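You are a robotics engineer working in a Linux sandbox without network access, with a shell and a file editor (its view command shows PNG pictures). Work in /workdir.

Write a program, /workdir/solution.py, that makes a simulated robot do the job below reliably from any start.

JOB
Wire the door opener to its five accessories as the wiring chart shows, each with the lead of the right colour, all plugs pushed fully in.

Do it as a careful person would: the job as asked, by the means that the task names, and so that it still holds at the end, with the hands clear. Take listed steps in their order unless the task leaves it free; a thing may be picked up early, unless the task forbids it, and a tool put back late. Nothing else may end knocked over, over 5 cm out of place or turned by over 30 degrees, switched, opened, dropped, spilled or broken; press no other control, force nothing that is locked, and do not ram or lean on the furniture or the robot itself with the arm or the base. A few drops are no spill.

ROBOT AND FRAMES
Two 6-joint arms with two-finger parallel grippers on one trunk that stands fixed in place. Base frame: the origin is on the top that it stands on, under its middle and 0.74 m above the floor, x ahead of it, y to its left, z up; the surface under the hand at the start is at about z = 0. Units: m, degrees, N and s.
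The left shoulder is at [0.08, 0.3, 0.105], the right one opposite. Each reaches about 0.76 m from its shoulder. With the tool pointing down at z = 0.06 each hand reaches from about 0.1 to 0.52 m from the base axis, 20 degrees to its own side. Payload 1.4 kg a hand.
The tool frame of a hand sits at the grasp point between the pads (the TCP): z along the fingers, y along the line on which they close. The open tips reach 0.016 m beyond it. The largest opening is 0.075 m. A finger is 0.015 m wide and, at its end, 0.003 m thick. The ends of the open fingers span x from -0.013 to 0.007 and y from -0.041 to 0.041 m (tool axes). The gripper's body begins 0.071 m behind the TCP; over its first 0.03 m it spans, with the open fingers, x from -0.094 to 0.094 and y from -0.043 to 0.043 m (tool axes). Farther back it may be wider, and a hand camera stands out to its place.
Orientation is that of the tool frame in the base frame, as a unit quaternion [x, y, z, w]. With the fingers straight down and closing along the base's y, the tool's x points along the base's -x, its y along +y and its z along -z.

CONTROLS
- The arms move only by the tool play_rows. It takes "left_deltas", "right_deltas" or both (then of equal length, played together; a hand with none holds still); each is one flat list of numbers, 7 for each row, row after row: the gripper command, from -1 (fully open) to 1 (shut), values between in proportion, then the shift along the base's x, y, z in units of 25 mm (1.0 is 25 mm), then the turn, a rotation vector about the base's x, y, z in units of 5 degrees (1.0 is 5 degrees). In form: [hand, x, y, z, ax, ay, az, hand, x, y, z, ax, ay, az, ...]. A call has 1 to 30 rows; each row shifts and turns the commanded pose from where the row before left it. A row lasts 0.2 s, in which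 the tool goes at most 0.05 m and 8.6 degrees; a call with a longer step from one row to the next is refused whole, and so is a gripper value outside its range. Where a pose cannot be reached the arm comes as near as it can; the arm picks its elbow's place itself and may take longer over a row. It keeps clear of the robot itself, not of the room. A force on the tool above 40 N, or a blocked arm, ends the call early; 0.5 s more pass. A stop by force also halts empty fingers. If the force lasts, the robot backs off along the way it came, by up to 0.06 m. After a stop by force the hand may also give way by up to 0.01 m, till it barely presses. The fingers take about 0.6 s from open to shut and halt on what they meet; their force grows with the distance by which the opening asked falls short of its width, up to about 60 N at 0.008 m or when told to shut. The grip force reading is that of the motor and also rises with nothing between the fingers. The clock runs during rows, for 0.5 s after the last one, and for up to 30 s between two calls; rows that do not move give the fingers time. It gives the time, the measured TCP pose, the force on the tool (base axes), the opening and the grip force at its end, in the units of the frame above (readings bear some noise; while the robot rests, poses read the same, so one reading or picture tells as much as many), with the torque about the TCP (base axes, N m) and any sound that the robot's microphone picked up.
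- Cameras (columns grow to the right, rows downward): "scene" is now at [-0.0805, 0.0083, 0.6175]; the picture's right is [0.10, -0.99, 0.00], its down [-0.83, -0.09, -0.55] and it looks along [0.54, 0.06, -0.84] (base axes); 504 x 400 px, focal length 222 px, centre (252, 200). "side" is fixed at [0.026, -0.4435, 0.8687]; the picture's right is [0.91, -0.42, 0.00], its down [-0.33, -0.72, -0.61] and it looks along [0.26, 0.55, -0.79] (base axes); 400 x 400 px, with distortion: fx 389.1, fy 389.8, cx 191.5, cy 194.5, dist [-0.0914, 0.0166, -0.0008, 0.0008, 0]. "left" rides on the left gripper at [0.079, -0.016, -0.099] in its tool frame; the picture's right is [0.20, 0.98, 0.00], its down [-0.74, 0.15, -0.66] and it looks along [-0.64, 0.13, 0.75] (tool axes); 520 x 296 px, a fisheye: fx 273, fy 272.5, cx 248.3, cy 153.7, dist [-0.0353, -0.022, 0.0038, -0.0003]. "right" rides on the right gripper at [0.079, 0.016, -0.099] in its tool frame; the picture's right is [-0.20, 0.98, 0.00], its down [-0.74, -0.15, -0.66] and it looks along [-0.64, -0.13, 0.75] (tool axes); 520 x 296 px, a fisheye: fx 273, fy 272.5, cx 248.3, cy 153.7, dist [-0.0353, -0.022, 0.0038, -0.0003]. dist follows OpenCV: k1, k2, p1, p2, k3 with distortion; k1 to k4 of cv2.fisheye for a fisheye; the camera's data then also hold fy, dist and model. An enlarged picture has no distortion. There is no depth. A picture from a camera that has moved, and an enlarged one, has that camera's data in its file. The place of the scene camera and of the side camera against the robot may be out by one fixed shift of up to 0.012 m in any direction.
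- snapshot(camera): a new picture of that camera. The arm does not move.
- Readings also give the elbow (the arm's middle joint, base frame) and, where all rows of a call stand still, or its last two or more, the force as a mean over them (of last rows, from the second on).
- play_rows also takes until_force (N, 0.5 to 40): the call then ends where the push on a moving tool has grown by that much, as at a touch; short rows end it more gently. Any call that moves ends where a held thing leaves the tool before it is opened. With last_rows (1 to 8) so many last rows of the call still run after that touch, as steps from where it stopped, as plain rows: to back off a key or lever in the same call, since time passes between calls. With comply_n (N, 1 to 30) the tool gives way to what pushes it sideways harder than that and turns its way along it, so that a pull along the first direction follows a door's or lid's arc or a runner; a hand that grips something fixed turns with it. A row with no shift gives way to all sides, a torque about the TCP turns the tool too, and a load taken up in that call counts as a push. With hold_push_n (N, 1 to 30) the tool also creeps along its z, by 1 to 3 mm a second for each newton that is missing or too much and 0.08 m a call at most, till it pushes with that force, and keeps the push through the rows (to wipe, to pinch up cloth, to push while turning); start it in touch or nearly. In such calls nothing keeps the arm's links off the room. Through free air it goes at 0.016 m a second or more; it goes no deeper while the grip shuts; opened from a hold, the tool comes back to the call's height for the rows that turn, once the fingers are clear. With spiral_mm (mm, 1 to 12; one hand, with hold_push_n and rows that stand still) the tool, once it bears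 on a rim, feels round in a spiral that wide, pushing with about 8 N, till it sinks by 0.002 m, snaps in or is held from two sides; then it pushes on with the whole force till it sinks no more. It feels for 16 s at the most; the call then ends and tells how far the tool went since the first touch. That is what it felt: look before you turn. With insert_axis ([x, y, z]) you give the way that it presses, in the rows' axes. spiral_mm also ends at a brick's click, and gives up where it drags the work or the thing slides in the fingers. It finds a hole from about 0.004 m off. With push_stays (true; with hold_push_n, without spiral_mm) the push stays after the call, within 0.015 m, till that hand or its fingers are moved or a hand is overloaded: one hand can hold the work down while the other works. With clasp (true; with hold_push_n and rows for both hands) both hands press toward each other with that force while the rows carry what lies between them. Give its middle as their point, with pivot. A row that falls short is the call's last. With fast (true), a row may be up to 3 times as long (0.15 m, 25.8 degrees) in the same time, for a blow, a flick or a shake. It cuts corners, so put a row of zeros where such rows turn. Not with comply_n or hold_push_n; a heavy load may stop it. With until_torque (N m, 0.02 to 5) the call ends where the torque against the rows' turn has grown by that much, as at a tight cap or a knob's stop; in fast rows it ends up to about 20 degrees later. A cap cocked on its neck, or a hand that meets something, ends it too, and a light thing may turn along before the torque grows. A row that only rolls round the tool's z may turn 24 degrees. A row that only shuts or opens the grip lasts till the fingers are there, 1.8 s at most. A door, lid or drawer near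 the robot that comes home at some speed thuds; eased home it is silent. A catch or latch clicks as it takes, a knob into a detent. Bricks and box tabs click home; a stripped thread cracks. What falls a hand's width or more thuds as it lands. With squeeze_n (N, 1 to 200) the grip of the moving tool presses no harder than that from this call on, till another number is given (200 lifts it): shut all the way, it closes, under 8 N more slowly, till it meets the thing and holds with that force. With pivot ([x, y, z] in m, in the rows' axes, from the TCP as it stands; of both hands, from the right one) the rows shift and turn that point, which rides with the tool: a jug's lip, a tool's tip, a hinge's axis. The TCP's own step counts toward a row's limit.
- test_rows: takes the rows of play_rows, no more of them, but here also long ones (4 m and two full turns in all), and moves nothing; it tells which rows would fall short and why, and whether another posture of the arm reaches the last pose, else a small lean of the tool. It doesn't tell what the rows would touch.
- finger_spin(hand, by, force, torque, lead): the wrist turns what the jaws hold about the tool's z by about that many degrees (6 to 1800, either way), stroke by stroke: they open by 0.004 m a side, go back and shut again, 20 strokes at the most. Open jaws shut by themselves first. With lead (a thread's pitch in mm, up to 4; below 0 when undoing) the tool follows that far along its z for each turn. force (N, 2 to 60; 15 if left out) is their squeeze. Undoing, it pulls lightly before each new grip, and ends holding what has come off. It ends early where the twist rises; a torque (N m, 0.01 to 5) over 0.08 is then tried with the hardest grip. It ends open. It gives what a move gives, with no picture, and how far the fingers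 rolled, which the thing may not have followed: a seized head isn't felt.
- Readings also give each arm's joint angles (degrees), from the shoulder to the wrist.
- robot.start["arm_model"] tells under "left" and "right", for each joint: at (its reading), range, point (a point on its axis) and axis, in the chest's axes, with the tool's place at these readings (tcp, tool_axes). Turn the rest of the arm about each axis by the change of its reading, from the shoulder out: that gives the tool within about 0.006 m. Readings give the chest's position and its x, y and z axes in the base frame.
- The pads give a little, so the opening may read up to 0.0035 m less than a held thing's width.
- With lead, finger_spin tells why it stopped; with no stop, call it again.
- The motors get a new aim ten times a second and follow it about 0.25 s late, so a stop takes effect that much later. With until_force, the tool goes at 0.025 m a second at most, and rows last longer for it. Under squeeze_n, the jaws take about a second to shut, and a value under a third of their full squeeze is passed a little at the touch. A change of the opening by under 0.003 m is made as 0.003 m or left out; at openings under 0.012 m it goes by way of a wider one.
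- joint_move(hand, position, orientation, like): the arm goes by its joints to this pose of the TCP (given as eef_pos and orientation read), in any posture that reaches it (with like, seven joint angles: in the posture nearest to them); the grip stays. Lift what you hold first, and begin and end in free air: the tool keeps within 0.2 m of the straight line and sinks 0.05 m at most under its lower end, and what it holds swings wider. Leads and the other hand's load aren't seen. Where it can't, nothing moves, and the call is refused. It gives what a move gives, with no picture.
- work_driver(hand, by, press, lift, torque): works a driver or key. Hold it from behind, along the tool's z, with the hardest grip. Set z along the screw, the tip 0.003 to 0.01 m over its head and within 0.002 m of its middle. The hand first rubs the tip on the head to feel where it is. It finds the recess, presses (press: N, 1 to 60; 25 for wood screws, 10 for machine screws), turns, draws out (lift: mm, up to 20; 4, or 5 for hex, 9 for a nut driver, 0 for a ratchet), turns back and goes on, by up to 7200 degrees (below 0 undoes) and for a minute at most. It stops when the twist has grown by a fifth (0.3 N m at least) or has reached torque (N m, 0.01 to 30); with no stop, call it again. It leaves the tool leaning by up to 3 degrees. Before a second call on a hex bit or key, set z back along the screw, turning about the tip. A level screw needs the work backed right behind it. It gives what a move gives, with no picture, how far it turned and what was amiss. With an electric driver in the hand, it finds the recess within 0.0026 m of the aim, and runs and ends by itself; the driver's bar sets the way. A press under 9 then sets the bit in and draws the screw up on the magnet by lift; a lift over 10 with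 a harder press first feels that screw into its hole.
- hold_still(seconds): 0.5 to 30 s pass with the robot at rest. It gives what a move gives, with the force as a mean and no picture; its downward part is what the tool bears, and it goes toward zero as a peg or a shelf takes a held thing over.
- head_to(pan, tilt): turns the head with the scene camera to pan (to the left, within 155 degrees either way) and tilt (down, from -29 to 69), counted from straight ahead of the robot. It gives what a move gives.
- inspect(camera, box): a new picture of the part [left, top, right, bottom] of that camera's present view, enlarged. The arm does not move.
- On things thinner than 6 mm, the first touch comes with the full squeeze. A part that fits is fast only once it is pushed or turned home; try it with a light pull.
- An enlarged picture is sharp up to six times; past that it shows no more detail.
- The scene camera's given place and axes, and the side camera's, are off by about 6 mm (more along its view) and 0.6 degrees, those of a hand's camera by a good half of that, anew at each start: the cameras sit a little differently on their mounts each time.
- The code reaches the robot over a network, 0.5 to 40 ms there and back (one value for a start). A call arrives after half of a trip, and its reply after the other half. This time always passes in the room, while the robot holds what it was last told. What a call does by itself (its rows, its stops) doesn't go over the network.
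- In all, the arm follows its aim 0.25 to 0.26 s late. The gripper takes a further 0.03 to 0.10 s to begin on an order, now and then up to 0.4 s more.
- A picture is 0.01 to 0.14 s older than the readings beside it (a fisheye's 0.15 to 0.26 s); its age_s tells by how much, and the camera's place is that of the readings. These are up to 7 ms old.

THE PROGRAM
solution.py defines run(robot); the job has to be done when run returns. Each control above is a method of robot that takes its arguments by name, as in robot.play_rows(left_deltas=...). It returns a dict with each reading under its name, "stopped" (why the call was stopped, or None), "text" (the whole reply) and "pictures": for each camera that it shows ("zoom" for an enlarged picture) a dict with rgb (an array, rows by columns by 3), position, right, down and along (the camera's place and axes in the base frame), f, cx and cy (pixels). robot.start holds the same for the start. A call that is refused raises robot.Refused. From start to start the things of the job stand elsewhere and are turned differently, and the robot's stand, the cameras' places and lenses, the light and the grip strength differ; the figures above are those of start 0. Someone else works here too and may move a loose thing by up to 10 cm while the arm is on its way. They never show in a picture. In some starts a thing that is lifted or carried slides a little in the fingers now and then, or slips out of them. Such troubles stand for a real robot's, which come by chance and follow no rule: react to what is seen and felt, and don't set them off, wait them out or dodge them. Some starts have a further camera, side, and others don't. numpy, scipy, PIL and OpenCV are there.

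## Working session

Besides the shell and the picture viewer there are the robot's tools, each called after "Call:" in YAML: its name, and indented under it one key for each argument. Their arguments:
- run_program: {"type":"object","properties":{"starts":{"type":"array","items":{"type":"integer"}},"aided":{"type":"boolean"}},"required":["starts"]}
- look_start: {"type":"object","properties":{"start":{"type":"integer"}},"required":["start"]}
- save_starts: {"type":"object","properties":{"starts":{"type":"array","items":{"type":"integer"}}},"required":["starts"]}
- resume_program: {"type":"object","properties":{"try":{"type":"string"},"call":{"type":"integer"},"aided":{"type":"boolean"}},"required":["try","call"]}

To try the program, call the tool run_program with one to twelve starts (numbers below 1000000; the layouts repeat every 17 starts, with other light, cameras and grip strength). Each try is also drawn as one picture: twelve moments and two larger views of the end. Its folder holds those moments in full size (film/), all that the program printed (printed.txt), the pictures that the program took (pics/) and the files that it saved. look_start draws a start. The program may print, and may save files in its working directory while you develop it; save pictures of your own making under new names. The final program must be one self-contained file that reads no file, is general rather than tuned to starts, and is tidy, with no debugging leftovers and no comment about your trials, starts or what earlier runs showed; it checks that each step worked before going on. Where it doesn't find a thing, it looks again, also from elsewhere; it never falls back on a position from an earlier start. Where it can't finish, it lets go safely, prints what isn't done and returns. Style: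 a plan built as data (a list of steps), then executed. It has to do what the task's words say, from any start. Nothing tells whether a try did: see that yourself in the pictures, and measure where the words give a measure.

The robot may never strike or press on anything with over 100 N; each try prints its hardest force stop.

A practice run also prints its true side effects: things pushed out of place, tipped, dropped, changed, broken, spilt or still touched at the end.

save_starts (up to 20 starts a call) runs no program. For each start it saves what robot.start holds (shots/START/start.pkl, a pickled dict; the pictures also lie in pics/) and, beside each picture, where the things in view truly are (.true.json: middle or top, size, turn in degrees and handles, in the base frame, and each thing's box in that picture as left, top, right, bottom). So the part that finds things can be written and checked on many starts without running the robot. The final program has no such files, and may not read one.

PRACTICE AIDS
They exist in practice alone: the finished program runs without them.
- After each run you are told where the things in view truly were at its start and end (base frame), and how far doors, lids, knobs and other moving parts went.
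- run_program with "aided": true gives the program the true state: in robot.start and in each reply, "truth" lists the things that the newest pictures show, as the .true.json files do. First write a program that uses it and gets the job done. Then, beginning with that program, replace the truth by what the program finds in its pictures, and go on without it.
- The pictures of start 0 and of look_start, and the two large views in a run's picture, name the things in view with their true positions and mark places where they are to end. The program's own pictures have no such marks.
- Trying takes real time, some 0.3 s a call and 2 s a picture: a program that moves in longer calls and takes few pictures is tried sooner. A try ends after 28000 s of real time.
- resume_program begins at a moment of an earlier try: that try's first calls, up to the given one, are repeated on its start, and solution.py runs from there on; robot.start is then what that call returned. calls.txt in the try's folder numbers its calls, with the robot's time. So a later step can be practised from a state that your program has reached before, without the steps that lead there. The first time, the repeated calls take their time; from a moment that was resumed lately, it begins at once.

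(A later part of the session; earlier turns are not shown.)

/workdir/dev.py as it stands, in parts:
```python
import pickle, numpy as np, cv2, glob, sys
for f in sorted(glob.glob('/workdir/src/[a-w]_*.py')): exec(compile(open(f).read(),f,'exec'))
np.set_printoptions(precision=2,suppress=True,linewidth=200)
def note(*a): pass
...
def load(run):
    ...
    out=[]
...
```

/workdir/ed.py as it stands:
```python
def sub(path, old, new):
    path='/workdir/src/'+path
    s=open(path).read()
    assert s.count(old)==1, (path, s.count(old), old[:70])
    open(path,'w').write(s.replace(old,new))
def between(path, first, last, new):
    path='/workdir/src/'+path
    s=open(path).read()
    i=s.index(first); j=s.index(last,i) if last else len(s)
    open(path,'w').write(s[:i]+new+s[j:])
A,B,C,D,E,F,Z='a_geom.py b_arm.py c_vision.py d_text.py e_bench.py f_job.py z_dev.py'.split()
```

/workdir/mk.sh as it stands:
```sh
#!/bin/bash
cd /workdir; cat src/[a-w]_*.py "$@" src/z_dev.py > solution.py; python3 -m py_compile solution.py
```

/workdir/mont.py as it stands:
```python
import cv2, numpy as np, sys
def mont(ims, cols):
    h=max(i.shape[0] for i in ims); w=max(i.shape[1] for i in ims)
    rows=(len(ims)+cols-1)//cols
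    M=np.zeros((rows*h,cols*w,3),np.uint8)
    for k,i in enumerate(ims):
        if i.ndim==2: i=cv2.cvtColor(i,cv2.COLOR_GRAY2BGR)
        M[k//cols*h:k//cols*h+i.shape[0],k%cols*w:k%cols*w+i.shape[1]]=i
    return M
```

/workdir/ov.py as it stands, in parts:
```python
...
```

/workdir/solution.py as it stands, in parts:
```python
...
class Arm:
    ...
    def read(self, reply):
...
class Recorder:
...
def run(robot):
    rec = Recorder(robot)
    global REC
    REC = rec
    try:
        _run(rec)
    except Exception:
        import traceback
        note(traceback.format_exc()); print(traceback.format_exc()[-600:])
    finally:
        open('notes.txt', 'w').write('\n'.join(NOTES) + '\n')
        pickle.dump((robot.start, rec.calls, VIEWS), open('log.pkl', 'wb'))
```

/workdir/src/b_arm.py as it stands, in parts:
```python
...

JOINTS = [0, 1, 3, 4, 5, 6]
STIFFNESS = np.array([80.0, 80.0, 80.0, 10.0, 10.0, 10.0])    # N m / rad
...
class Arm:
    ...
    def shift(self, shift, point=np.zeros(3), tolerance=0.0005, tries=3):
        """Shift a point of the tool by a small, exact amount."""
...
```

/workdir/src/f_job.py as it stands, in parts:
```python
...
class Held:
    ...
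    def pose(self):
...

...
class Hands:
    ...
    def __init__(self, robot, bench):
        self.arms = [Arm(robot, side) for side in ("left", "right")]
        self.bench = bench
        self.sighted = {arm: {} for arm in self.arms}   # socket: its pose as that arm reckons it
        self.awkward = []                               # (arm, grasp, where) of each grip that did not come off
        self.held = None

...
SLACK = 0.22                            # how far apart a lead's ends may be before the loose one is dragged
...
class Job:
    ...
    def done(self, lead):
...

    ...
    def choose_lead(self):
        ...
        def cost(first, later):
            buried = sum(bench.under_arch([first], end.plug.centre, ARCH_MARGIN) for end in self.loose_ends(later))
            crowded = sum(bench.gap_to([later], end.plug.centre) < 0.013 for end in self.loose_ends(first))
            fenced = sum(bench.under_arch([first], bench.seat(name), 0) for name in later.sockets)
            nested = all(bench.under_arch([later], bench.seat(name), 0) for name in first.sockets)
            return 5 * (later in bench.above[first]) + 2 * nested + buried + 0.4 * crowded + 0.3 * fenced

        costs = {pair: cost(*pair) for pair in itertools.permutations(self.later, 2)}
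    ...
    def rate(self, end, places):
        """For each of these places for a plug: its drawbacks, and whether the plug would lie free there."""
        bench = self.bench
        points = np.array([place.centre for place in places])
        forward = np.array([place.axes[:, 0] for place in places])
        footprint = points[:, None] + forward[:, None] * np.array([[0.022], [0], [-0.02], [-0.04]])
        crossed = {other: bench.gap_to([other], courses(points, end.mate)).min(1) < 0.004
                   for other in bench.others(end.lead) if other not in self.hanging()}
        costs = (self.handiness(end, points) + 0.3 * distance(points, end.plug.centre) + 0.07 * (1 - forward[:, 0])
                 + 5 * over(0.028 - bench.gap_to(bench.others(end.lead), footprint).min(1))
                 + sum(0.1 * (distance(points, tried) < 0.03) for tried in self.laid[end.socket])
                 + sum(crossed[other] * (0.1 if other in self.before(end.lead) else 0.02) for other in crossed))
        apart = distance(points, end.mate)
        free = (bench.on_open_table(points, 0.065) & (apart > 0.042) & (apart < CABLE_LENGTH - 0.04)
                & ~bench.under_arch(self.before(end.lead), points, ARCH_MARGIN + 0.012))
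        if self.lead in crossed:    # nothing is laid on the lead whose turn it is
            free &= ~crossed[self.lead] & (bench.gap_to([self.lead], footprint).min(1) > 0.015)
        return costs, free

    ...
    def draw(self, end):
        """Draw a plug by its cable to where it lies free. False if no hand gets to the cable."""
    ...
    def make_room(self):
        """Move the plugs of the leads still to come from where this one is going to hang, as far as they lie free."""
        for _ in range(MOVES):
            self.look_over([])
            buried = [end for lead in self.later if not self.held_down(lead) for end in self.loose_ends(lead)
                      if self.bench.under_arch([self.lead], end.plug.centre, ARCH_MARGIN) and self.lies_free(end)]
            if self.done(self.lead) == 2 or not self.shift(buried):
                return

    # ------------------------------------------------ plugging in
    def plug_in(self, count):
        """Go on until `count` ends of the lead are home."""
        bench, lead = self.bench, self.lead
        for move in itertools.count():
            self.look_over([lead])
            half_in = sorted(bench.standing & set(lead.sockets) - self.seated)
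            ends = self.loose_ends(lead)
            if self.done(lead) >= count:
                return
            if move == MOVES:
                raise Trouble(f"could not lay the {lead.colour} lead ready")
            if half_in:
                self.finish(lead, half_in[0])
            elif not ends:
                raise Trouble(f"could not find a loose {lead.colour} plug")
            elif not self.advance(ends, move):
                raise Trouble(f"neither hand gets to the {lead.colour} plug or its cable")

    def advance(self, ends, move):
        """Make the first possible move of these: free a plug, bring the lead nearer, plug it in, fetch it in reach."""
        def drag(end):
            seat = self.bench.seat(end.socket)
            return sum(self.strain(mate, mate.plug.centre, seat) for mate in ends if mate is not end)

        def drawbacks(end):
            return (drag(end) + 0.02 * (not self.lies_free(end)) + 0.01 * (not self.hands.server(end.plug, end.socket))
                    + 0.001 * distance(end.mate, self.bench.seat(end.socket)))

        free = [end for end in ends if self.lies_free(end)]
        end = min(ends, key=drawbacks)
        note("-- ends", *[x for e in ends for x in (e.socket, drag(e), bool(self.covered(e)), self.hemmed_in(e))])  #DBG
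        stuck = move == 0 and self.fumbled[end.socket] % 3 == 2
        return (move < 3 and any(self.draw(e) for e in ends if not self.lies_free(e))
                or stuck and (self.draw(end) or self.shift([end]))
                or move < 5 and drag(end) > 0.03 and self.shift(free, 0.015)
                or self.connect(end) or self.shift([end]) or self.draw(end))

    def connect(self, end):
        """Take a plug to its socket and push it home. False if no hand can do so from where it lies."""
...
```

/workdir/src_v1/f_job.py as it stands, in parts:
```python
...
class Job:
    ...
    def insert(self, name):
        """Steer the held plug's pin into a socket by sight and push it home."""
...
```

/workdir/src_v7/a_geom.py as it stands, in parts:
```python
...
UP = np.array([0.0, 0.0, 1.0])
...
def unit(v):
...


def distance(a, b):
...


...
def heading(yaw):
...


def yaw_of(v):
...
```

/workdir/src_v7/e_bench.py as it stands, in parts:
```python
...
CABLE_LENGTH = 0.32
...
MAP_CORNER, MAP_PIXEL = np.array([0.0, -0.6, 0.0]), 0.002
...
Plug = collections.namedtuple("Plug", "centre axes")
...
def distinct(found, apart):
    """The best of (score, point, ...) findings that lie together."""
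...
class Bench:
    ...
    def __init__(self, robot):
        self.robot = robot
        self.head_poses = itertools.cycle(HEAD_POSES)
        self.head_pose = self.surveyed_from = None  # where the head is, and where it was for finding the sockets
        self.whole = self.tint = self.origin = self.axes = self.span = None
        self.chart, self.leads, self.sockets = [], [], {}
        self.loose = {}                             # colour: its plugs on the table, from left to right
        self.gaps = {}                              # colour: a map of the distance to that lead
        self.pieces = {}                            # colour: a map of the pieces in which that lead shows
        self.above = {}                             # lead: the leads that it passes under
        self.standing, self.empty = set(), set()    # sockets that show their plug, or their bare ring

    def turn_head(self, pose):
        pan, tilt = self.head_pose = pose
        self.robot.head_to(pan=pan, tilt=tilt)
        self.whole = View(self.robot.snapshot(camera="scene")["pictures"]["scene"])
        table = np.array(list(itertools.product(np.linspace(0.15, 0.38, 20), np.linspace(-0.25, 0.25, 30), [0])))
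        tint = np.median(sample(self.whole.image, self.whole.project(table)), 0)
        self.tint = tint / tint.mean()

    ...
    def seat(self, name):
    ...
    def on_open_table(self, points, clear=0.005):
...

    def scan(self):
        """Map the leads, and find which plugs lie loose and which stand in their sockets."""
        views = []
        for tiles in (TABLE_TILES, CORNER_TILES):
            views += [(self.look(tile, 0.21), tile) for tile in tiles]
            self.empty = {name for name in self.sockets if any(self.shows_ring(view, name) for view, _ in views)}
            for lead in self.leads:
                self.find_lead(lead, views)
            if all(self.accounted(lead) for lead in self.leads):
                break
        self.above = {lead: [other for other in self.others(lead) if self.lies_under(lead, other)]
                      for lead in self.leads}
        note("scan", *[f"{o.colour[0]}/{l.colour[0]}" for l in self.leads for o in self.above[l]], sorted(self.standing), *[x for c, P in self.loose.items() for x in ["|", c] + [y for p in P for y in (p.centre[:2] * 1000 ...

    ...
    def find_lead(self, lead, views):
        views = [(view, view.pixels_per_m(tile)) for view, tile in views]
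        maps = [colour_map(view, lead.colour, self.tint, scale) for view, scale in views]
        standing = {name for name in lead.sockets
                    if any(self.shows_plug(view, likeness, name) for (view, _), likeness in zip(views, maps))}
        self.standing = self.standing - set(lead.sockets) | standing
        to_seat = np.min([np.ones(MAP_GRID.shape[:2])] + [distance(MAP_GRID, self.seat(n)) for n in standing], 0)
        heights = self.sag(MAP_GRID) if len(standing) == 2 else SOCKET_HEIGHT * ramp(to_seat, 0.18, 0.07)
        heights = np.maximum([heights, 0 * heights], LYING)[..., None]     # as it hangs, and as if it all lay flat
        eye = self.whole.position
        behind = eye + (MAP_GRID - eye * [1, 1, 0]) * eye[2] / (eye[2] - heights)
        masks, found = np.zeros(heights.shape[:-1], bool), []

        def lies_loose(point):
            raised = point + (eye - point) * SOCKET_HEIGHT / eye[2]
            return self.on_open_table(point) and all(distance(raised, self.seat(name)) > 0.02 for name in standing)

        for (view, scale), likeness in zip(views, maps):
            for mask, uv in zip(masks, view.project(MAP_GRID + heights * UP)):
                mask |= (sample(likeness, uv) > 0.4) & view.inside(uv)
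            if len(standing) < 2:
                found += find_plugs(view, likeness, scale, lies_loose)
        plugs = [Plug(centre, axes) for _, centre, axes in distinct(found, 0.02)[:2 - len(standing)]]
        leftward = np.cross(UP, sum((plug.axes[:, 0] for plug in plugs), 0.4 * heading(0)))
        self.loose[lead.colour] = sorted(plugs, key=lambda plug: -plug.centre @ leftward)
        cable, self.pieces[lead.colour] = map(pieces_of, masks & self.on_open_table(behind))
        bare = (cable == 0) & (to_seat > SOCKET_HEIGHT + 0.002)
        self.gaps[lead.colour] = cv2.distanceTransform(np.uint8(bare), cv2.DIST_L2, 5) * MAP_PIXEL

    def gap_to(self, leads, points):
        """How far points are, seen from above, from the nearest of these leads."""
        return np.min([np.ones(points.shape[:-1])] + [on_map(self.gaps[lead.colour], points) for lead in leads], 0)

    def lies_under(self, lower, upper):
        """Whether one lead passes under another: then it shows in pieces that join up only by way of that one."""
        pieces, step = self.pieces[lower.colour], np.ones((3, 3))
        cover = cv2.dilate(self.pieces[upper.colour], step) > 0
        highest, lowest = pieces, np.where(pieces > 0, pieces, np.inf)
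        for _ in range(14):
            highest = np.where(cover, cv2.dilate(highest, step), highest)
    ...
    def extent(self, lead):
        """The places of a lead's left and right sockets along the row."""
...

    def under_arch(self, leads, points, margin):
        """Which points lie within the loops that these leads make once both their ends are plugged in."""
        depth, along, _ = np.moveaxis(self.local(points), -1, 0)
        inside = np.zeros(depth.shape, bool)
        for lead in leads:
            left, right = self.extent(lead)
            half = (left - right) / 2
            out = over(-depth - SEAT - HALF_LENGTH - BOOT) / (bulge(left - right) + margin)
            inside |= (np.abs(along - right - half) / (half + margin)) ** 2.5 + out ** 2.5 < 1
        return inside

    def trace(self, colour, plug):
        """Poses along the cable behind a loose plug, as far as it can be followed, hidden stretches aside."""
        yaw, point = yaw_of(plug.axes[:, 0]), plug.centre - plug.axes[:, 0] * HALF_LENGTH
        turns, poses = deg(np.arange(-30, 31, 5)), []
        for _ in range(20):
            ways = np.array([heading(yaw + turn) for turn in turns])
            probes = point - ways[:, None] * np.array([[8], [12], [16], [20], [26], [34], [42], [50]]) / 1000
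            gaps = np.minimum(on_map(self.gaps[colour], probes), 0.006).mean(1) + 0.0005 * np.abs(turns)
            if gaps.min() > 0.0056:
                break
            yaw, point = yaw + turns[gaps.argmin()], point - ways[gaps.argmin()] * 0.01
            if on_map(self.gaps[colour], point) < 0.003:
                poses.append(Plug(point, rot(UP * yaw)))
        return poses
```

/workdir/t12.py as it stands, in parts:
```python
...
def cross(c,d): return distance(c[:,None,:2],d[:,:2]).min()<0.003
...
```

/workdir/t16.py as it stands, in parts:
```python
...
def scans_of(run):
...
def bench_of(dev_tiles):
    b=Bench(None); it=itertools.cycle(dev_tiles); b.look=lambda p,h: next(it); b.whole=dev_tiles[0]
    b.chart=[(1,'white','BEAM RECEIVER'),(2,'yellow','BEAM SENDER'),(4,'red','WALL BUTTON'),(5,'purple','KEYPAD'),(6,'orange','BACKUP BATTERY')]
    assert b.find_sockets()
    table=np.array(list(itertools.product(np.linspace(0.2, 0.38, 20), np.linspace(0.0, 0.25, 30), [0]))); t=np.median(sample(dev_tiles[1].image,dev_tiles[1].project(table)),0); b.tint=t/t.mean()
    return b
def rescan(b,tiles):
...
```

View /workdir/v/a.png

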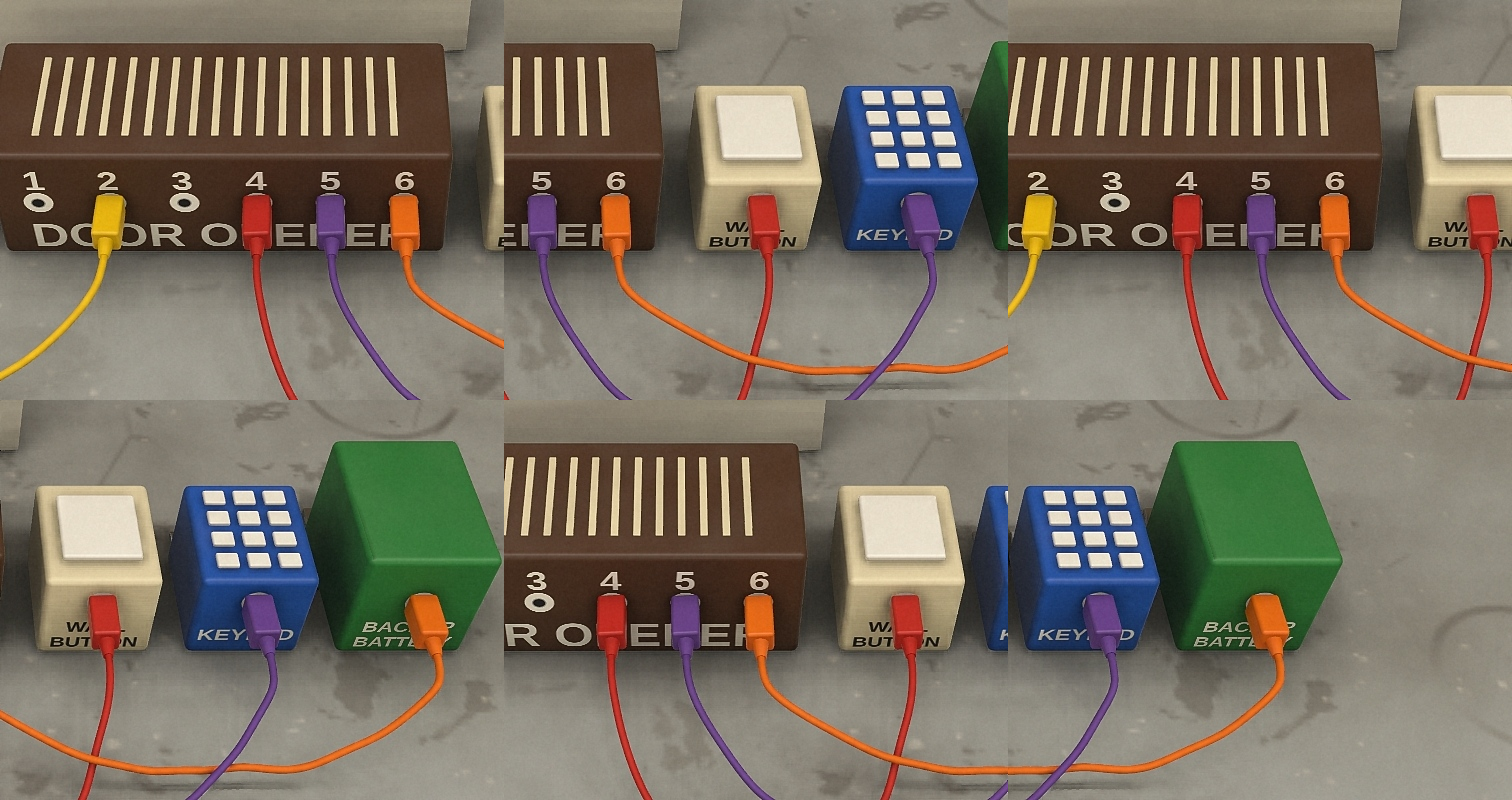

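```bash
cd /workdir && grep "^-- shift" runs/02[6-9]*/notes.txt runs/03*/notes.txt | awk '$NF<-0.14' | cut -c1-150; python3 - <<'EOF'
import sys; sys.path.insert(0,'/workdir')
from dev import *
st,calls,views=load('032_start102')
for n,k,r in calls:
    if n=='head_to': print(n,[(a,r[a]) for a in r if 'elbow' in a or 'eef' in a]); break
print([ (n,list(r)) for n,k,r in calls if n in('snapshot','inspect')][:2])
EOF
```

```text
runs/029_start47/notes.txt:-- shift white [269.7 265.8   7.5] left [15.0  0.0] [287.5 325.0   7.5] -25.00 -0.15
runs/029_start51/notes.txt:-- shift white [330.2 224.3   7.5] left [30.0  0.0] [275.0 337.5   7.5] -25.00 -0.23
runs/030_start68/notes.txt:-- shift white [325.1 230.8   7.5] left [30.0  0.0] [287.5 362.5   7.5] -25.00 -0.34
runs/031_start34/notes.txt:-- shift white [333.5 224.0   7.5] left [30.0  0.0] [287.5 350.0   7.5] -25.00 -0.33
runs/031_start50/notes.txt:-- shift white [328.4 177.6   7.5] left [30.0  0.0] [312.5 312.5   7.5] -25.00 -0.32
runs/032_start101/notes.txt:-- shift white [322.3 187.2   7.5] left [30.0  0.0] [287.5 312.5   7.5] -25.00 -0.26
runs/032_start102/notes.txt:-- shift white [333.5 223.3   7.5] left [30.0  0.0] [262.5 375.0   7.5] -25.00 -0.44
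runs/032_start102/notes.txt:-- shift white [326.2 226.2   7.5] left [30.0  0.0] [362.5 387.5   7.5] 0.00 -0.47
head_to [('left_eef_pos', [0.0937, 0.7125, 0.1915]), ('left_elbow', [0.067, 0.387, 0.3599]), ('right_eef_pos', [0.0936, -0.7123, 0.1885]), ('right_elbow', [0.067, -0.3871, 0.3601])]
[('inspect', ['stopped', 'text', '3.40 times; it has an f, cx and cy of its own']), ('inspect', ['stopped', 'text', '3.42 times; it has an f, cx and cy of its own'])]
```

```bash
cd /workdir && cat > p5.py <<'EOF'
from ed import *
sub(E, '''        self.whole = self.tint = self.origin = self.axes = self.span = None
''', '''        self.whole = self.tint = self.upper_arms = self.origin = self.axes = self.span = None
''')
sub(E, '''        self.robot.head_to(pan=pan, tilt=tilt)
''', '''        start, reply = self.robot.start, self.robot.head_to(pan=pan, tilt=tilt)
        shoulders = [np.add(start["arm_model"][side]["point"][1], start["chest position"]) for side in SIDES]
        self.upper_arms = np.linspace(shoulders, [reply[side + "_elbow"] for side in SIDES], 15).reshape(-1, 3)
''')
sub(E, '''    def scan(self):''', '''    def behind_arm(self, point):
        """Whether the head sees one of the robot's own arms, which are partly white, in place of this point."""
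        eye = self.whole.position
        return np.linalg.norm(np.cross(self.upper_arms - eye, unit(point - eye)), axis=1).min() < 0.05

    def scan(self):''')
sub(E, '''            return self.on_open_table(point) and all(distance(raised, self.seat(name)) > 0.02 for name in standing)
''', '''            return (self.on_open_table(point) and not self.behind_arm(point)
                    and all(distance(raised, self.seat(name)) > 0.02 for name in standing))
''')
sub(E, '''    def under_arch(self, leads''', '''    def nested(self, inner, outer):
        """Whether both sockets of one lead lie between those of another."""
        (left, right), (outer_left, outer_right) = self.extent(inner), self.extent(outer)
        return outer_right < right and left < outer_left

    def under_arch(self, leads''')
sub(B, '''JOINTS = [''', '''SIDES = ("left", "right")
JOINTS = [''')
sub(F, 'for side in ("left", "right")]', 'for side in SIDES]')
sub(F, '''            nested = all(bench.under_arch([later], bench.seat(name), 0) for name in first.sockets)
            return 5 * (later in bench.above[first]) + 2 * nested + buried + 0.4 * crowded + 0.3 * fenced
''', '''            return (5 * (later in bench.above[first]) + 2 * bench.nested(first, later)
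                    + buried + 0.4 * crowded + 0.3 * fenced)
''')
sub(F, '''        apart = distance(points, end.mate)
        free = (bench.on_open_table(points, 0.065) & (apart > 0.042) & (apart < CABLE_LENGTH - 0.04)
''', '''        apart = distance(points, end.mate)
        farthest = CABLE_LENGTH - 0.04 if end.mate_socket in bench.standing else SLACK + 0.025
        free = (bench.on_open_table(points, 0.065) & (apart > 0.042) & (apart < farthest)
''')
sub(F, '''            if self.done(self.lead) == 2 or not self.shift(buried):
                return
''', '''            if self.done(self.lead) == 2 or not (self.shift(buried, -0.2) or self.give_way(buried)):
                return

    def give_way(self, ends):
        """Let a lead go first that can't be moved aside and is to hang within this one. False if there is none."""
        inner = next((end.lead for end in ends if self.bench.nested(end.lead, self.lead)), None)
        if inner is None or self.bench.standing & set(self.lead.sockets):
            return False
        note("-- give way", inner.colour)  #DBG
        self.lead, self.later = inner, [self.lead] + [lead for lead in self.later if lead is not inner]
        return True
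''')
sub(F, '''            elif not self.advance(ends, move):
                raise''', '''            elif not self.advance(ends, move):
                bench.turn_head(next(bench.head_poses))
                self.up_to_date = False
                raise''')
sub(F, '''        end = min(ends, key=drawbacks)
''', '''        end, *other = sorted(ends, key=drawbacks)
''')
sub(F, '''                or self.connect(end) or self.shift([end]) or self.draw(end))
''', '''                or any(self.connect(e) or self.shift([e]) or self.draw(e) for e in [end] + other))
''')
EOF
python3 p5.py && ./mk.sh && sed -i 's/b=Bench(None); it=/b=Bench(None); b.upper_arms=np.linspace([[.08,.3,.105],[.08,-.3,.105]],[[.067,.387,.36],[.067,-.387,.36]],15).reshape(-1,3); it=/' t16.py && cat > e27.py <<'EOF'
from t16 import *
import dev
d,scans=scans_of('032_start102'); b=bench_of(d)
for i in (0,3,4,8,len(scans)-1):
    rescan(b,scans[i]); print(i,[(p.centre[:2]*1000,int(np.degrees(yaw_of(p.axes[:,0])))) for p in b.loose['white']])
print([b.behind_arm(np.array([x,y,.0075])) for x,y in ((.157,-.388),(.155,.402),(.18,.39),(.2,.4),(.2,.5),(.17,.3),(.255,.456))])
print([(a.colour,c.colour) for a in b.leads for c in b.leads if b.nested(a,c)])
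EOF
python3 e27.py
```

```text
0 [(array([332.23, 322.18]), 0), (array([333.52, 222.41]), 0)]
3 [(array([369.8 , 386.57]), 0), (array([328.16, 378.88]), -48)]
4 [(array([369.8 , 386.57]), 0), (array([328.16, 378.88]), -48)]
8 [(array([369.8 , 386.57]), 0), (array([328.16, 378.88]), -48)]
15 [(array([369.8 , 386.57]), 0), (array([328.16, 378.88]), -48)]
[np.True_, np.True_, np.True_, np.False_, np.True_, np.False_, np.False_]
[('white', 'yellow')]
```

```bash
cd /workdir && cat >> e27.py <<'EOF'
eye=b.whole.position
for x,y in ((.157,-.388),(.155,.402),(.165,.38),(.17,.45),(.175,.5),(.2,.5),(.19,.45),(.18,.39)):
    p=np.array([x,y,.0075]); print(x,y,np.linalg.norm(np.cross(b.upper_arms - eye, unit(p - eye)), axis=1).min().round(3))
EOF
python3 e27.py | tail -8; grep -n "resume" *.py src/*.py | head -3; head -c 600 runs/032_start102/calls.txt; grep -n "head_to" runs/032_start102/calls.txt | head -3
```

```text
0.157 -0.388 0.03
0.155 0.402 0.026
0.165 0.38 0.038
0.17 0.45 0.026
0.175 0.5 0.019
0.2 0.5 0.034
0.19 0.45 0.039
0.18 0.39 0.046
1 1.6 s play_rows
2 2.3 s joint_move
3 4.7 s play_rows
4 4.7 s inspect
5 7.5 s play_rows
6 9.1 s play_rows
7 9.8 s joint_move
8 12.2 s play_rows
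9 12.2 s inspect
10 15.0 s play_rows
11 16.1 s head_to
12 16.2 s snapshot
13 16.2 s inspect
14 18.4 s inspect
15 18.6 s inspect
16 18.8 s inspect
17 18.9 s inspect
18 20.1 s inspect
19 20.1 s inspect
20 20.2 s inspect
21 20.2 s inspect
22 20.3 s inspect
23 20.3 s inspect
24 23.4 s test_rows
25 23.5 s test_rows
26 23.6 s test_rows
27 23.7 s test_rows
28 23.8 s test_rows
29 23.9 s test_rows
30 23.9 s test_rows
31 24.1 s test_rows
32 24.2 s test_rows
33 11:11 16.1 s head_to
```

```bash
cd /workdir && sed -i 's/unit(point - eye)), axis=1).min() < 0.05/unit(point - eye)), axis=1).min() < 0.04/' src/e_bench.py && grep -n "^==\|^-- " runs/032_start102/notes.txt | sed -n 8,16p | cut -c1-100; awk '$2>125 && $2<150' runs/032_start102/calls.txt | awk '{if($4!=p)print; p=$4}' | head -30; cat > src/y_resume.py <<'EOF'

import pickle as _p
_run0 = run
def run(robot):
    if 'arm_model' not in robot.start or robot.start.get('time', 0) > 1:
        orig = _p.load(open('/workdir/start_orig.pkl', 'rb'))
        robot.start = {**orig, **{k: v for k, v in robot.start.items() if k not in ('pictures', 'arm_model')}}
    _run0(robot)
EOF
python3 -c "
import pickle; st=pickle.load(open('runs/032_start102/log.pkl','rb'))[0]; pickle.dump(st,open('start_orig.pkl','wb'))"
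```

```text
93:== make room for a lead 103.40
107:-- shift white [326.2 226.2   7.5] left [30.0  0.0] [362.5 387.5   7.5] 0.00 -0.47
144:== plug in a lead's one end 143.30
145:-- ends BEAM SENDER 0.11 False False port 2 0.01 False False
146:-- connect yellow port 2 left
221:== make room for a lead 221.40
222:== plug in a lead's other end 221.40
223:-- ends BEAM SENDER 0 False False
224:-- connect yellow BEAM SENDER left
189 125.8 s play_rows
190 125.8 s test_rows
192 127.0 s play_rows
194 128.0 s inspect
195 128.1 s test_rows
197 129.3 s play_rows
204 136.9 s test_rows
205 138.2 s play_rows
206 138.3 s test_rows
208 143.3 s play_rows
209 143.3 s inspect
215 145.6 s test_rows
218 146.6 s joint_move
219 146.6 s test_rows
```

```bash
cd /workdir && ./mk.sh src/y_resume.py && python3 - <<'EOF'
s=open('/workdir/solution.py').read()
s=s.replace("    rec = Recorder(robot)\n","    rec = Recorder(robot)\n")
print(s.count('_run0'))
EOF
```

```text
2
```

Call:
resume_program:
  try: "032_start102"
  call: 208

```text
start 102: the program ran to its end; ended at 1007 s after 1451 calls; force stops 1, the hardest at 40 N; side effects: none; picture: runs/033_start102/film.png
truly, at the start (base frame, m): yellow lead middle [0.161, 0.079, 0.003]; yellow plug middle [0.261, 0.04, 0.008], turned -83.0 degrees; yellow plug middle [0.25, 0.139, 0.008], turned -83.0 degrees; white lead middle [0.222, 0.265, 0.003]; white plug middle [0.319, 0.217, 0.008], turned -89.0 degrees; white plug middle [0.316, 0.317, 0.008], turned -89.0 degrees; red lead middle [0.215, -0.102, 0.003]; red plug middle [0.321, -0.087, 0.008], turned -110.0 degrees; red plug middle [0.287, -0.181, 0.008], turned -110.0 degrees; purple lead middle [0.254, 0.071, 0.003]; purple plug middle [0.336, 0.142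, 0.008], turned -77.0 degrees; purple plug middle [0.358, 0.044, 0.008], turned -77.0 degrees; orange lead middle [0.275, -0.207, 0.003]; orange plug middle [0.373, -0.163, 0.008], turned -94.0 degrees; orange plug middle [0.366, -0.263, 0.008], turned -94.0 degrees; wiring chart middle [0.66, 0.119, 0.168], turned -85.0 degrees
truly, at the end (base frame, m): yellow lead middle [0.325, 0.225, 0.032]; yellow plug middle [0.401, 0.11, 0.045], turned -91.0 degrees; yellow plug middle [0.401, 0.34, 0.045], turned -90.0 degrees; white lead middle [0.337, 0.125, 0.057]; white plug middle [0.404, 0.184, 0.019], turned -1.0 degrees; white plug middle [0.4, 0.15, 0.046], turned -90.0 degrees; red lead middle [0.313, -0.05, 0.026]; red plug middle [0.401, 0.03, 0.045], turned -89.0 degrees; red plug middle [0.401, -0.13, 0.045], turned -90.0 degrees; purple lead middle [0.363, -0.135, 0.049]; purple plug middle [0.401, -0.01, 0.045], turned -90.0 degrees; purple plug middle [0.401, -0.215, 0.045], turned -112.0 degrees; orange lead middle [0.334, -0.177, 0.036]; orange plug middle [0.401, -0.05, 0.045], turned -90.0 degrees; orange plug middle [0.4, -0.305, 0.045], turned -91.0 degrees
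Not done: could not plug in a lead's other end: neither hand gets to the white plug or its cable
Not done: the white lead is not plugged fully into BEAM RECEIVER
```

```bash
cd /workdir && python3 ov.py 033 | cut -c1-400 | uniq | head -20; python3 sc.py 033_start102 6 20
```

```text
033_start102 1003 Y>p2l m Y>BSl R>WBr R>p4r m O>BBr O>p6r dr:pl(351,146>308,137) dr:pl(373,50>224,1) P>p5l P>Kr W>p1l 
   !!896 neither hand gets to the white plug or its cable | 
   !!902 neither hand gets to the white plug or its cable | 
   !!905 neither hand gets to the white plug or its cable | 
   !!913 neither hand gets to the white plug or its cable | 
   !!923 neither hand gets to the white plug or its cable | 
   !!926 neither hand gets to the white plug or its cable | 
   !!929 neither hand gets to the white plug or its cable | FIN 
   !!953 the left arm could not make its move | 
   !!968 neither hand gets to the white plug or its cable | 
   !!971 neither hand gets to the white plug or its cable | 
   !!974 neither hand gets to the white plug or its cable | 
   !!980 neither hand gets to the white plug or its cable | 
   !!985 neither hand gets to the white plug or its cable | 
   !!994 neither hand gets to the white plug or its cable | 
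   !!1000 neither hand gets to the white plug or its cable | 
   !!1003 neither hand gets to the white plug or its cable |
13
```

View /workdir/runs/033_start102/film.png

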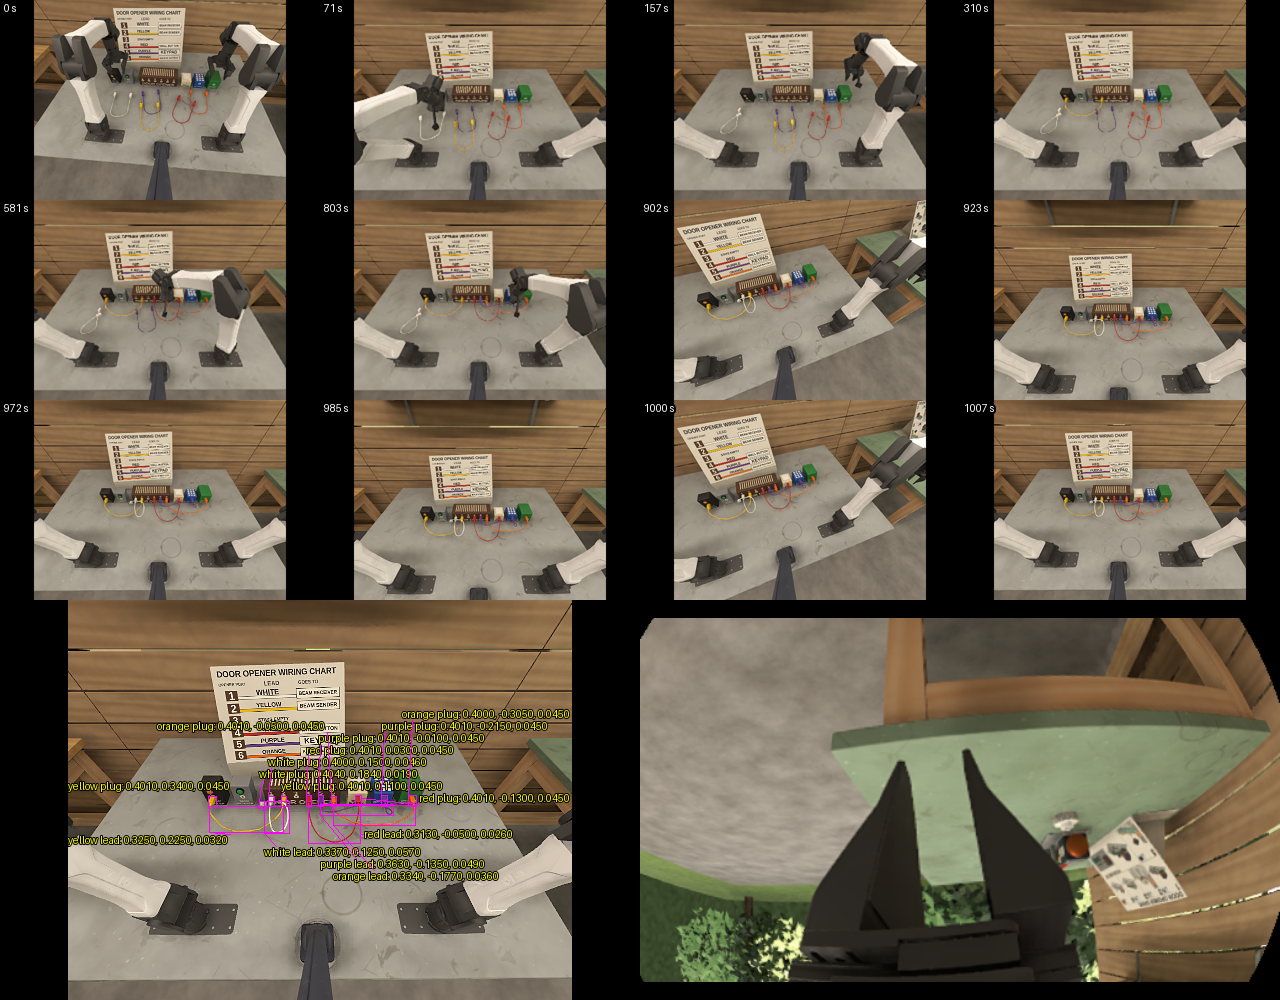

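View /workdir/v/a.png

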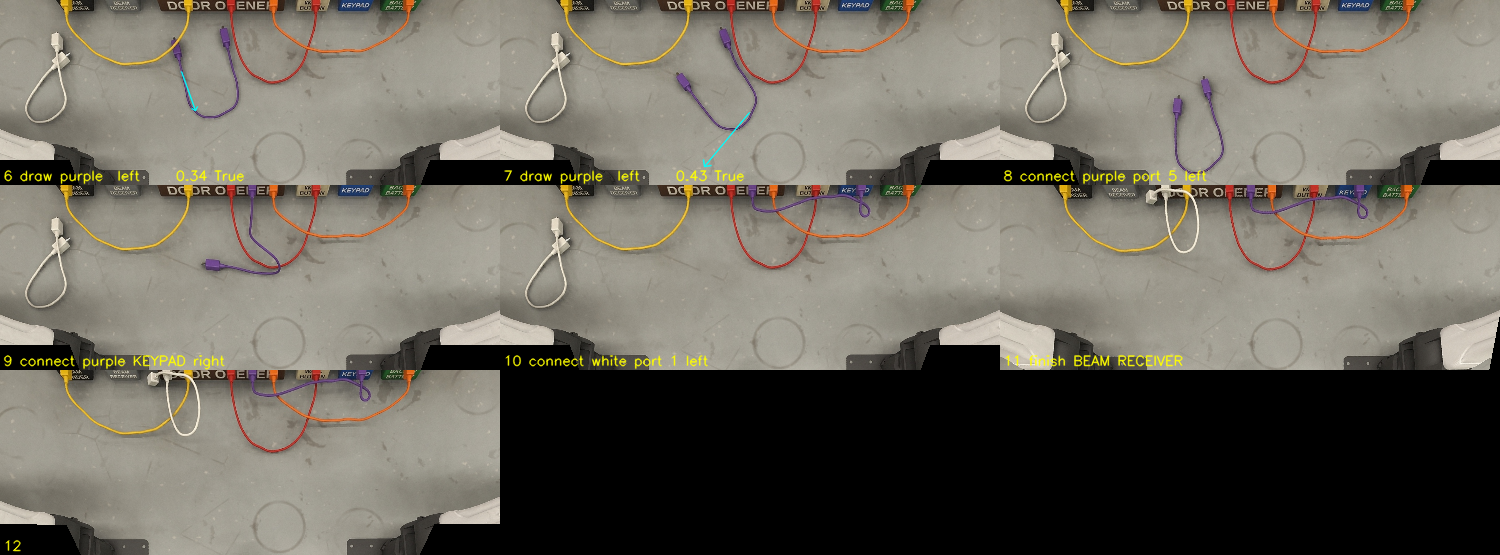

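```bash
cd /workdir && grep -n "^--\|TROUBLE\|^order\|stand-off\|STOP" runs/033_start102/notes.txt | cut -c1-230 | sed -n '/purple/,$p' | uniq -f1 | sed -n 3,50p; grep "^scan" runs/033_start102/notes.txt | sed 's/.*| white/white/; s/| yellow.*//' | uniq | tail -8
```

```text
28:-- connect yellow port 2 left
90:STOP left stopped in row 8 (left hand): the arm was blocked; the commanded pose is now the measured one [384.0 107.7  62.6] [ 0.4 -2.0 -1.3] False
92:STOP left stopped in row 8 (left hand): the arm was blocked; the commanded pose is now the measured one [384.9 108.0  62.9] [-0.2 -2.6 -1.2] False
96:STOP left stopped in row 5 (left hand): the arm was blocked; the commanded pose is now the measured one [388.8 107.8  62.3] [ 0.7 -1.9 -1.2] False
107:-- ends BEAM SENDER 0 False False
108:-- connect yellow BEAM SENDER left
150:STOP left stopped in row 5 (left hand): the arm was blocked; the commanded pose is now the measured one [382.9 341.0  61.3] [ 0.5  0.8 -1.4] False
154:STOP left stopped in row 8 (left hand): the arm was blocked; the commanded pose is now the measured one [388.7 340.5  61.2] [ 0.0  0.3 -2.4] False
165:order red orange purple white
168:-- ends port 4 0.02 False False WALL BUTTON 0.00 False False
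169:-- connect red WALL BUTTON right
216:STOP right stopped in row 5 (right hand): the arm was blocked; the commanded pose is now the measured one [ 389.0 -126.9   61.1] [ 0.0  1.2 -0.8] False
227:-- ends port 4 0 False False
228:-- connect red port 4 right
291:STOP right stopped in row 5 (right hand): the arm was blocked; the commanded pose is now the measured one [388.6  34.3  61.6] [ 0.3  1.6 -0.6] False
301:order orange purple white
304:-- ends port 6 0.00 False False BACKUP BATTERY 0.00 False False
305:-- connect orange BACKUP BATTERY right
345:STOP right stopped in row 5 (right hand): the arm was blocked; the commanded pose is now the measured one [ 383.5 -304.9   62.1] [ 0.0  1.1 -1.6] False
360:-- ends port 6 0 False False
361:-- connect orange port 6 right
425:order purple white
428:-- ends port 5 0.09 True False KEYPAD 0.14 False False
429:-- draw purple [351.3 146.7   7.5] left [28.0  0.0] [308.0 137.5   7.5] [-79.9 -29.1   0.0] [270.1 122.6   7.5] 0.34 True
446:-- ends port 5 0.09 False False KEYPAD 0.14 True False
447:-- draw purple [373.6  50.5   7.5] left [15.0  0.0] [224.7   1.4   7.5] [-107.2   90.0    0.0] [269.7  54.1   7.5] 0.43 True
465:-- ends port 5 0.13 False False KEYPAD 0.18 False False
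466:-- connect purple port 5 left
517:STOP left stopped in row 5 (left hand): the arm was blocked; the commanded pose is now the measured one [387.3 -13.1  62.3] [ 0.5 -1.4 -0.1] False
528:-- ends KEYPAD 0 False False
529:-- connect purple KEYPAD right
589:order white
592:-- ends BEAM RECEIVER 0.17 False False port 1 0.02 False False
593:-- connect white port 1 left
657:-- ends BEAM RECEIVER 0 False False
658:TROUBLE 896 neither hand gets to the white plug or its cable
669:-- ends BEAM RECEIVER 0 False False
670:TROUBLE 902 neither hand gets to the white plug or its cable
679:-- ends BEAM RECEIVER 0 False False
680:TROUBLE 905 neither hand gets to the white plug or its cable
698:-- ends BEAM RECEIVER 0 False False
699:TROUBLE 913 neither hand gets to the white plug or its cable
726:stand-off port 1 0.60 BEAM SENDER 1.20 port 2 0.80 port 4 0.60 WALL BUTTON 1.00 port 5 0.80 KEYPAD 1.00 port 6 1.40 BACKUP BATTERY 0.80
728:order white
733:-- ends BEAM RECEIVER 0 False False
734:TROUBLE 923 neither hand gets to the white plug or its cable
743:-- ends BEAM RECEIVER 0 False False
744:TROUBLE 926 neither hand gets to the white plug or its cable
white [ 115.7 -279.4] 119 
white [115.7 296.5] 72 
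white [ 118.2 -284.6] -72 
white 
white [ 116.3 -279.9] 119 
white [116.0 296.4] 72 
white [ 118.8 -284.2] -72 
white [ 117.6 -281.8] 119 
```

```bash
cd /workdir && cat > p5.py <<'EOF'
from ed import *
sub(F, '''        apart = distance(points, end.mate)
        farthest = CABLE_LENGTH - 0.04 if end.mate_socket in bench.standing else SLACK + 0.025
''', '''        apart, farthest = distance(points, end.mate), CABLE_LENGTH - 0.04
        if end.mate_socket not in bench.standing:   # a loose lead is not spread much wider than it is to hang
            farthest = min(farthest, np.ptp(bench.extent(end.lead)) + 0.13)
''')
sub(E, '''        shoulders = [np.add(start["arm_model"][side]["point"][1], start["chest position"]) for side in SIDES]
        self.upper_arms = np.linspace(shoulders, [reply[side + "_elbow"] for side in SIDES], 15).reshape(-1, 3)
''', '''        shoulders = np.add([start["arm_model"][side]["point"][1] for side in SIDES], start["chest position"])
        feet, elbows = shoulders * [1, 1, 0], [reply[side + "_elbow"] for side in SIDES]
        self.upper_arms = np.linspace([feet, shoulders], [shoulders, elbows], 15).reshape(-1, 3)
''')
sub(E, "axis=1).min() < 0.04", "axis=1).min() < 0.045")
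sub(E, '''    def trace(self, colour, plug):''', '''    def curl(self, colour, plug):
        """How far the cable behind a loose plug turns: one way from a lead's left plug, the other from its right."""
        yaws = np.unwrap([yaw_of(pose.axes[:, 0]) for pose in [plug] + self.trace(colour, plug)])
        return yaws[-1] - yaws[0]

    def trace(self, colour, plug):''')
EOF
python3 p5.py && ./mk.sh && sed -i 's/b.upper_arms=np.linspace(.*reshape(-1,3); it=/S_=np.array([[.08,.3,.105],[.08,-.3,.105]]); b.upper_arms=np.linspace([S_*[1,1,0],S_],[S_,[[.067,.387,.36],[.067,-.387,.36]]],15).reshape(-1,3); it=/' t16.py && cat > e28.py <<'EOF'
from t16 import *
import dev
for run in sys.argv[1:]:
    run=run.split('/')[-1]
    try: d,scans=scans_of(run); b=bench_of(d)
    except Exception as e: print(run,'skip'); continue
    diffs=[]
    for i,t in enumerate(scans):
        if i%2 and i>4: continue
        rescan(b,t)
        for c,P in b.loose.items():
            if len(P)==2:
                cu=[np.degrees(b.curl(c,p)) for p in P]; diffs.append(cu[0]-cu[1])
                if cu[0]-cu[1]<60: print('  ',run,i,c,np.round(cu),[(p.centre[:2]*1000).round() for p in P],flush=True)
    print(run,len(diffs),np.percentile(diffs,[5,50,95]).round(),flush=True)
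EOF
(timeout 560 python3 e28.py runs/032* runs/033* > /tmp/a1.txt 2>&1 &) ; timeout 560 python3 e28.py runs/031* runs/030_start68 runs/030_start83 runs/030_start62 > /tmp/a2.txt 2>&1; sleep 5; cat /tmp/a1.txt /tmp/a2.txt
```

```text
032_start100 31 [197. 255. 270.]
032_start101 36 [226. 265. 270.]
   032_start102 3 white [-140.  200.] [array([370., 387.]), array([328., 379.])]
   032_start102 4 white [-140.  200.] [array([370., 387.]), array([328., 379.])]
   032_start102 6 white [-140.  200.] [array([370., 387.]), array([328., 379.])]
   032_start102 8 white [-140.  200.] [array([370., 387.]), array([328., 379.])]
   032_start102 10 white [-140.  200.] [array([370., 387.]), array([328., 379.])]
   032_start102 12 white [-140.  200.] [array([370., 387.]), array([328., 379.])]
   032_start102 14 white [-140.  200.] [array([370., 387.]), array([328., 379.])]
032_start102 34 [-340.  250.  275.]
032_start103 32 [223. 240. 257.]
032_start104 29 [183. 245. 297.]
032_start105 32 [160. 228. 265.]
032_start106 30 [185. 222. 248.]
032_start107 36 [ 90. 235. 271.]
   033_start102 0 white [-135.  205.] [array([370., 386.]), array([328., 379.])]
   033_start102 1 white [-135.  200.] [array([370., 386.]), array([328., 379.])]
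   033_start102 2 white [-135.  205.] [array([370., 386.]), array([328., 379.])]
   033_start102 3 white [-135.  195.] [array([370., 386.]), array([328., 379.])]
   033_start102 4 white [-135.  205.] [array([370., 386.]), array([328., 379.])]
   033_start102 6 white [-135.  205.] [array([370., 386.]), array([328., 379.])]
   033_start102 8 white [-135.  200.] [array([370., 386.]), array([328., 379.])]
   033_start102 10 white [-135.  195.] [array([370., 386.]), array([328., 379.])]
033_start102 24 [-340.  250.  275.]
031_start34 34 [216. 245. 255.]
031_start35 31 [142. 240. 260.]
031_start36 29 [185. 240. 280.]
031_start41 28 [190. 230. 265.]
031_start43 30 [240. 250. 260.]
   031_start44 1 orange [ 15. -35.] [array([ 245., -275.]), array([ 283., -368.])]
   031_start44 12 orange [ 15. -35.] [array([ 245., -275.]), array([ 283., -368.])]
   031_start44 16 orange [ 15. -35.] [array([ 245., -275.]), array([ 283., -368.])]
031_start44 34 [ 50. 210. 274.]
031_start46 29 [ 85. 250. 285.]
031_start50 36 [225. 260. 280.]
030_start68 36 [224. 245. 280.]
030_start83 32 [153. 245. 265.]
030_start62 30 [154. 250. 260.]
```

```bash
cd /workdir && cat > p5.py <<'EOF'
from ed import *
sub(E, '''        plugs = [Plug(centre, axes) for _, centre, axes in distinct(found, 0.02)[:2 - len(standing)]]
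        leftward = np.cross(UP, sum((plug.axes[:, 0] for plug in plugs), 0.4 * heading(0)))
        self.loose[lead.colour] = sorted(plugs, key=lambda plug: -plug.centre @ leftward)
''', '')
sub(E, '''cv2.DIST_L2, 5) * MAP_PIXEL

''', '''cv2.DIST_L2, 5) * MAP_PIXEL
        plugs = [Plug(centre, axes) for _, centre, axes in distinct(found, 0.02)[:2 - len(standing)]]
        self.loose[lead.colour] = self.left_to_right(lead.colour, plugs)

    def left_to_right(self, colour, plugs):
        """A lead's plugs in their order, as it would be if the lead did not cross itself."""
        leftward = np.cross(UP, sum((plug.axes[:, 0] for plug in plugs), 0.4 * heading(0)))
        plugs = sorted(plugs, key=lambda plug: -plug.centre @ leftward)
        crossed = len(plugs) == 2 and self.curl(colour, plugs[1]) - self.curl(colour, plugs[0]) > np.pi / 2
        return plugs[::-1] if crossed else plugs

''')
EOF
python3 p5.py && ./mk.sh src/y_resume.py && python3 e27.py | head -6
```

```text
0 [(array([332.23, 322.18]), 0), (array([333.52, 222.41]), 0)]
3 [(array([328.16, 378.88]), -48), (array([369.8 , 386.57]), 0)]
4 [(array([328.16, 378.88]), -48), (array([369.8 , 386.57]), 0)]
8 [(array([328.16, 378.88]), -48), (array([369.8 , 386.57]), 0)]
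15 [(array([328.16, 378.88]), -48), (array([369.8 , 386.57]), 0)]
[np.True_, np.True_, np.False_, np.False_, np.True_, np.False_, np.False_]
```

Call:
resume_program:
  try: "032_start102"
  call: 208

```text
start 102: the program ran to its end; ended at 1013 s after 1259 calls; force stops 0; side effects: none; picture: runs/034_start102/film.png
truly, at the start (base frame, m): yellow lead middle [0.161, 0.079, 0.003]; yellow plug middle [0.261, 0.04, 0.008], turned -83.0 degrees; yellow plug middle [0.25, 0.139, 0.008], turned -83.0 degrees; white lead middle [0.222, 0.265, 0.003]; white plug middle [0.319, 0.217, 0.008], turned -89.0 degrees; white plug middle [0.316, 0.317, 0.008], turned -89.0 degrees; red lead middle [0.215, -0.102, 0.003]; red plug middle [0.321, -0.087, 0.008], turned -110.0 degrees; red plug middle [0.287, -0.181, 0.008], turned -110.0 degrees; purple lead middle [0.254, 0.071, 0.003]; purple plug middle [0.336, 0.142, 0.008], turned -77.0 degrees; purple plug middle [0.358, 0.044, 0.008], turned -77.0 degrees; orange lead middle [0.275, -0.207, 0.003]; orange plug middle [0.373, -0.163, 0.008], turned -94.0 degrees; orange plug middle [0.366, -0.263, 0.008], turned -94.0 degrees; wiring chart middle [0.66, 0.119, 0.168], turned -85.0 degrees
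truly, at the end (base frame, m): yellow lead middle [0.332, 0.225, 0.021]; yellow plug middle [0.401, 0.11, 0.045], turned -91.0 degrees; yellow plug middle [0.401, 0.34, 0.045], turned -90.0 degrees; white lead middle [0.307, 0.197, 0.027]; white plug middle [0.4, 0.15, 0.046], turned -90.0 degrees; white plug middle [0.4, 0.245, 0.044], turned -90.0 degrees; red lead middle [0.313, -0.051, 0.024]; red plug middle [0.401, 0.03, 0.045], turned -89.0 degrees; red plug middle [0.401, -0.13, 0.045], turned -90.0 degrees; purple lead middle [0.319, -0.111, 0.031]; purple plug middle [0.4, -0.01, 0.045], turned -90.0 degrees; purple plug middle [0.401, -0.215, 0.045], turned -90.0 degrees; orange lead middle [0.334, -0.178, 0.033]; orange plug middle [0.4, -0.05, 0.044], turned -89.0 degrees; orange plug middle [0.401, -0.305, 0.045], turned -91.0 degrees
```

```bash
cd /workdir && python3 ov.py 034 | cut -c1-400; ./mk.sh && grep -c _run0 solution.py; cp -r src src_v8
```

```text
034_start102 1011 Y>p2l m Y>BSl R>WBr R>p4r O>BBr O>p6r dr:pl(351,146>308,137) dr:pr(372,50>232,0) sh:pl(278,89>225,-100) P>p5l sh:pr(246,-117>275,-150) P>Kr W>p1l W>BRl
0
```

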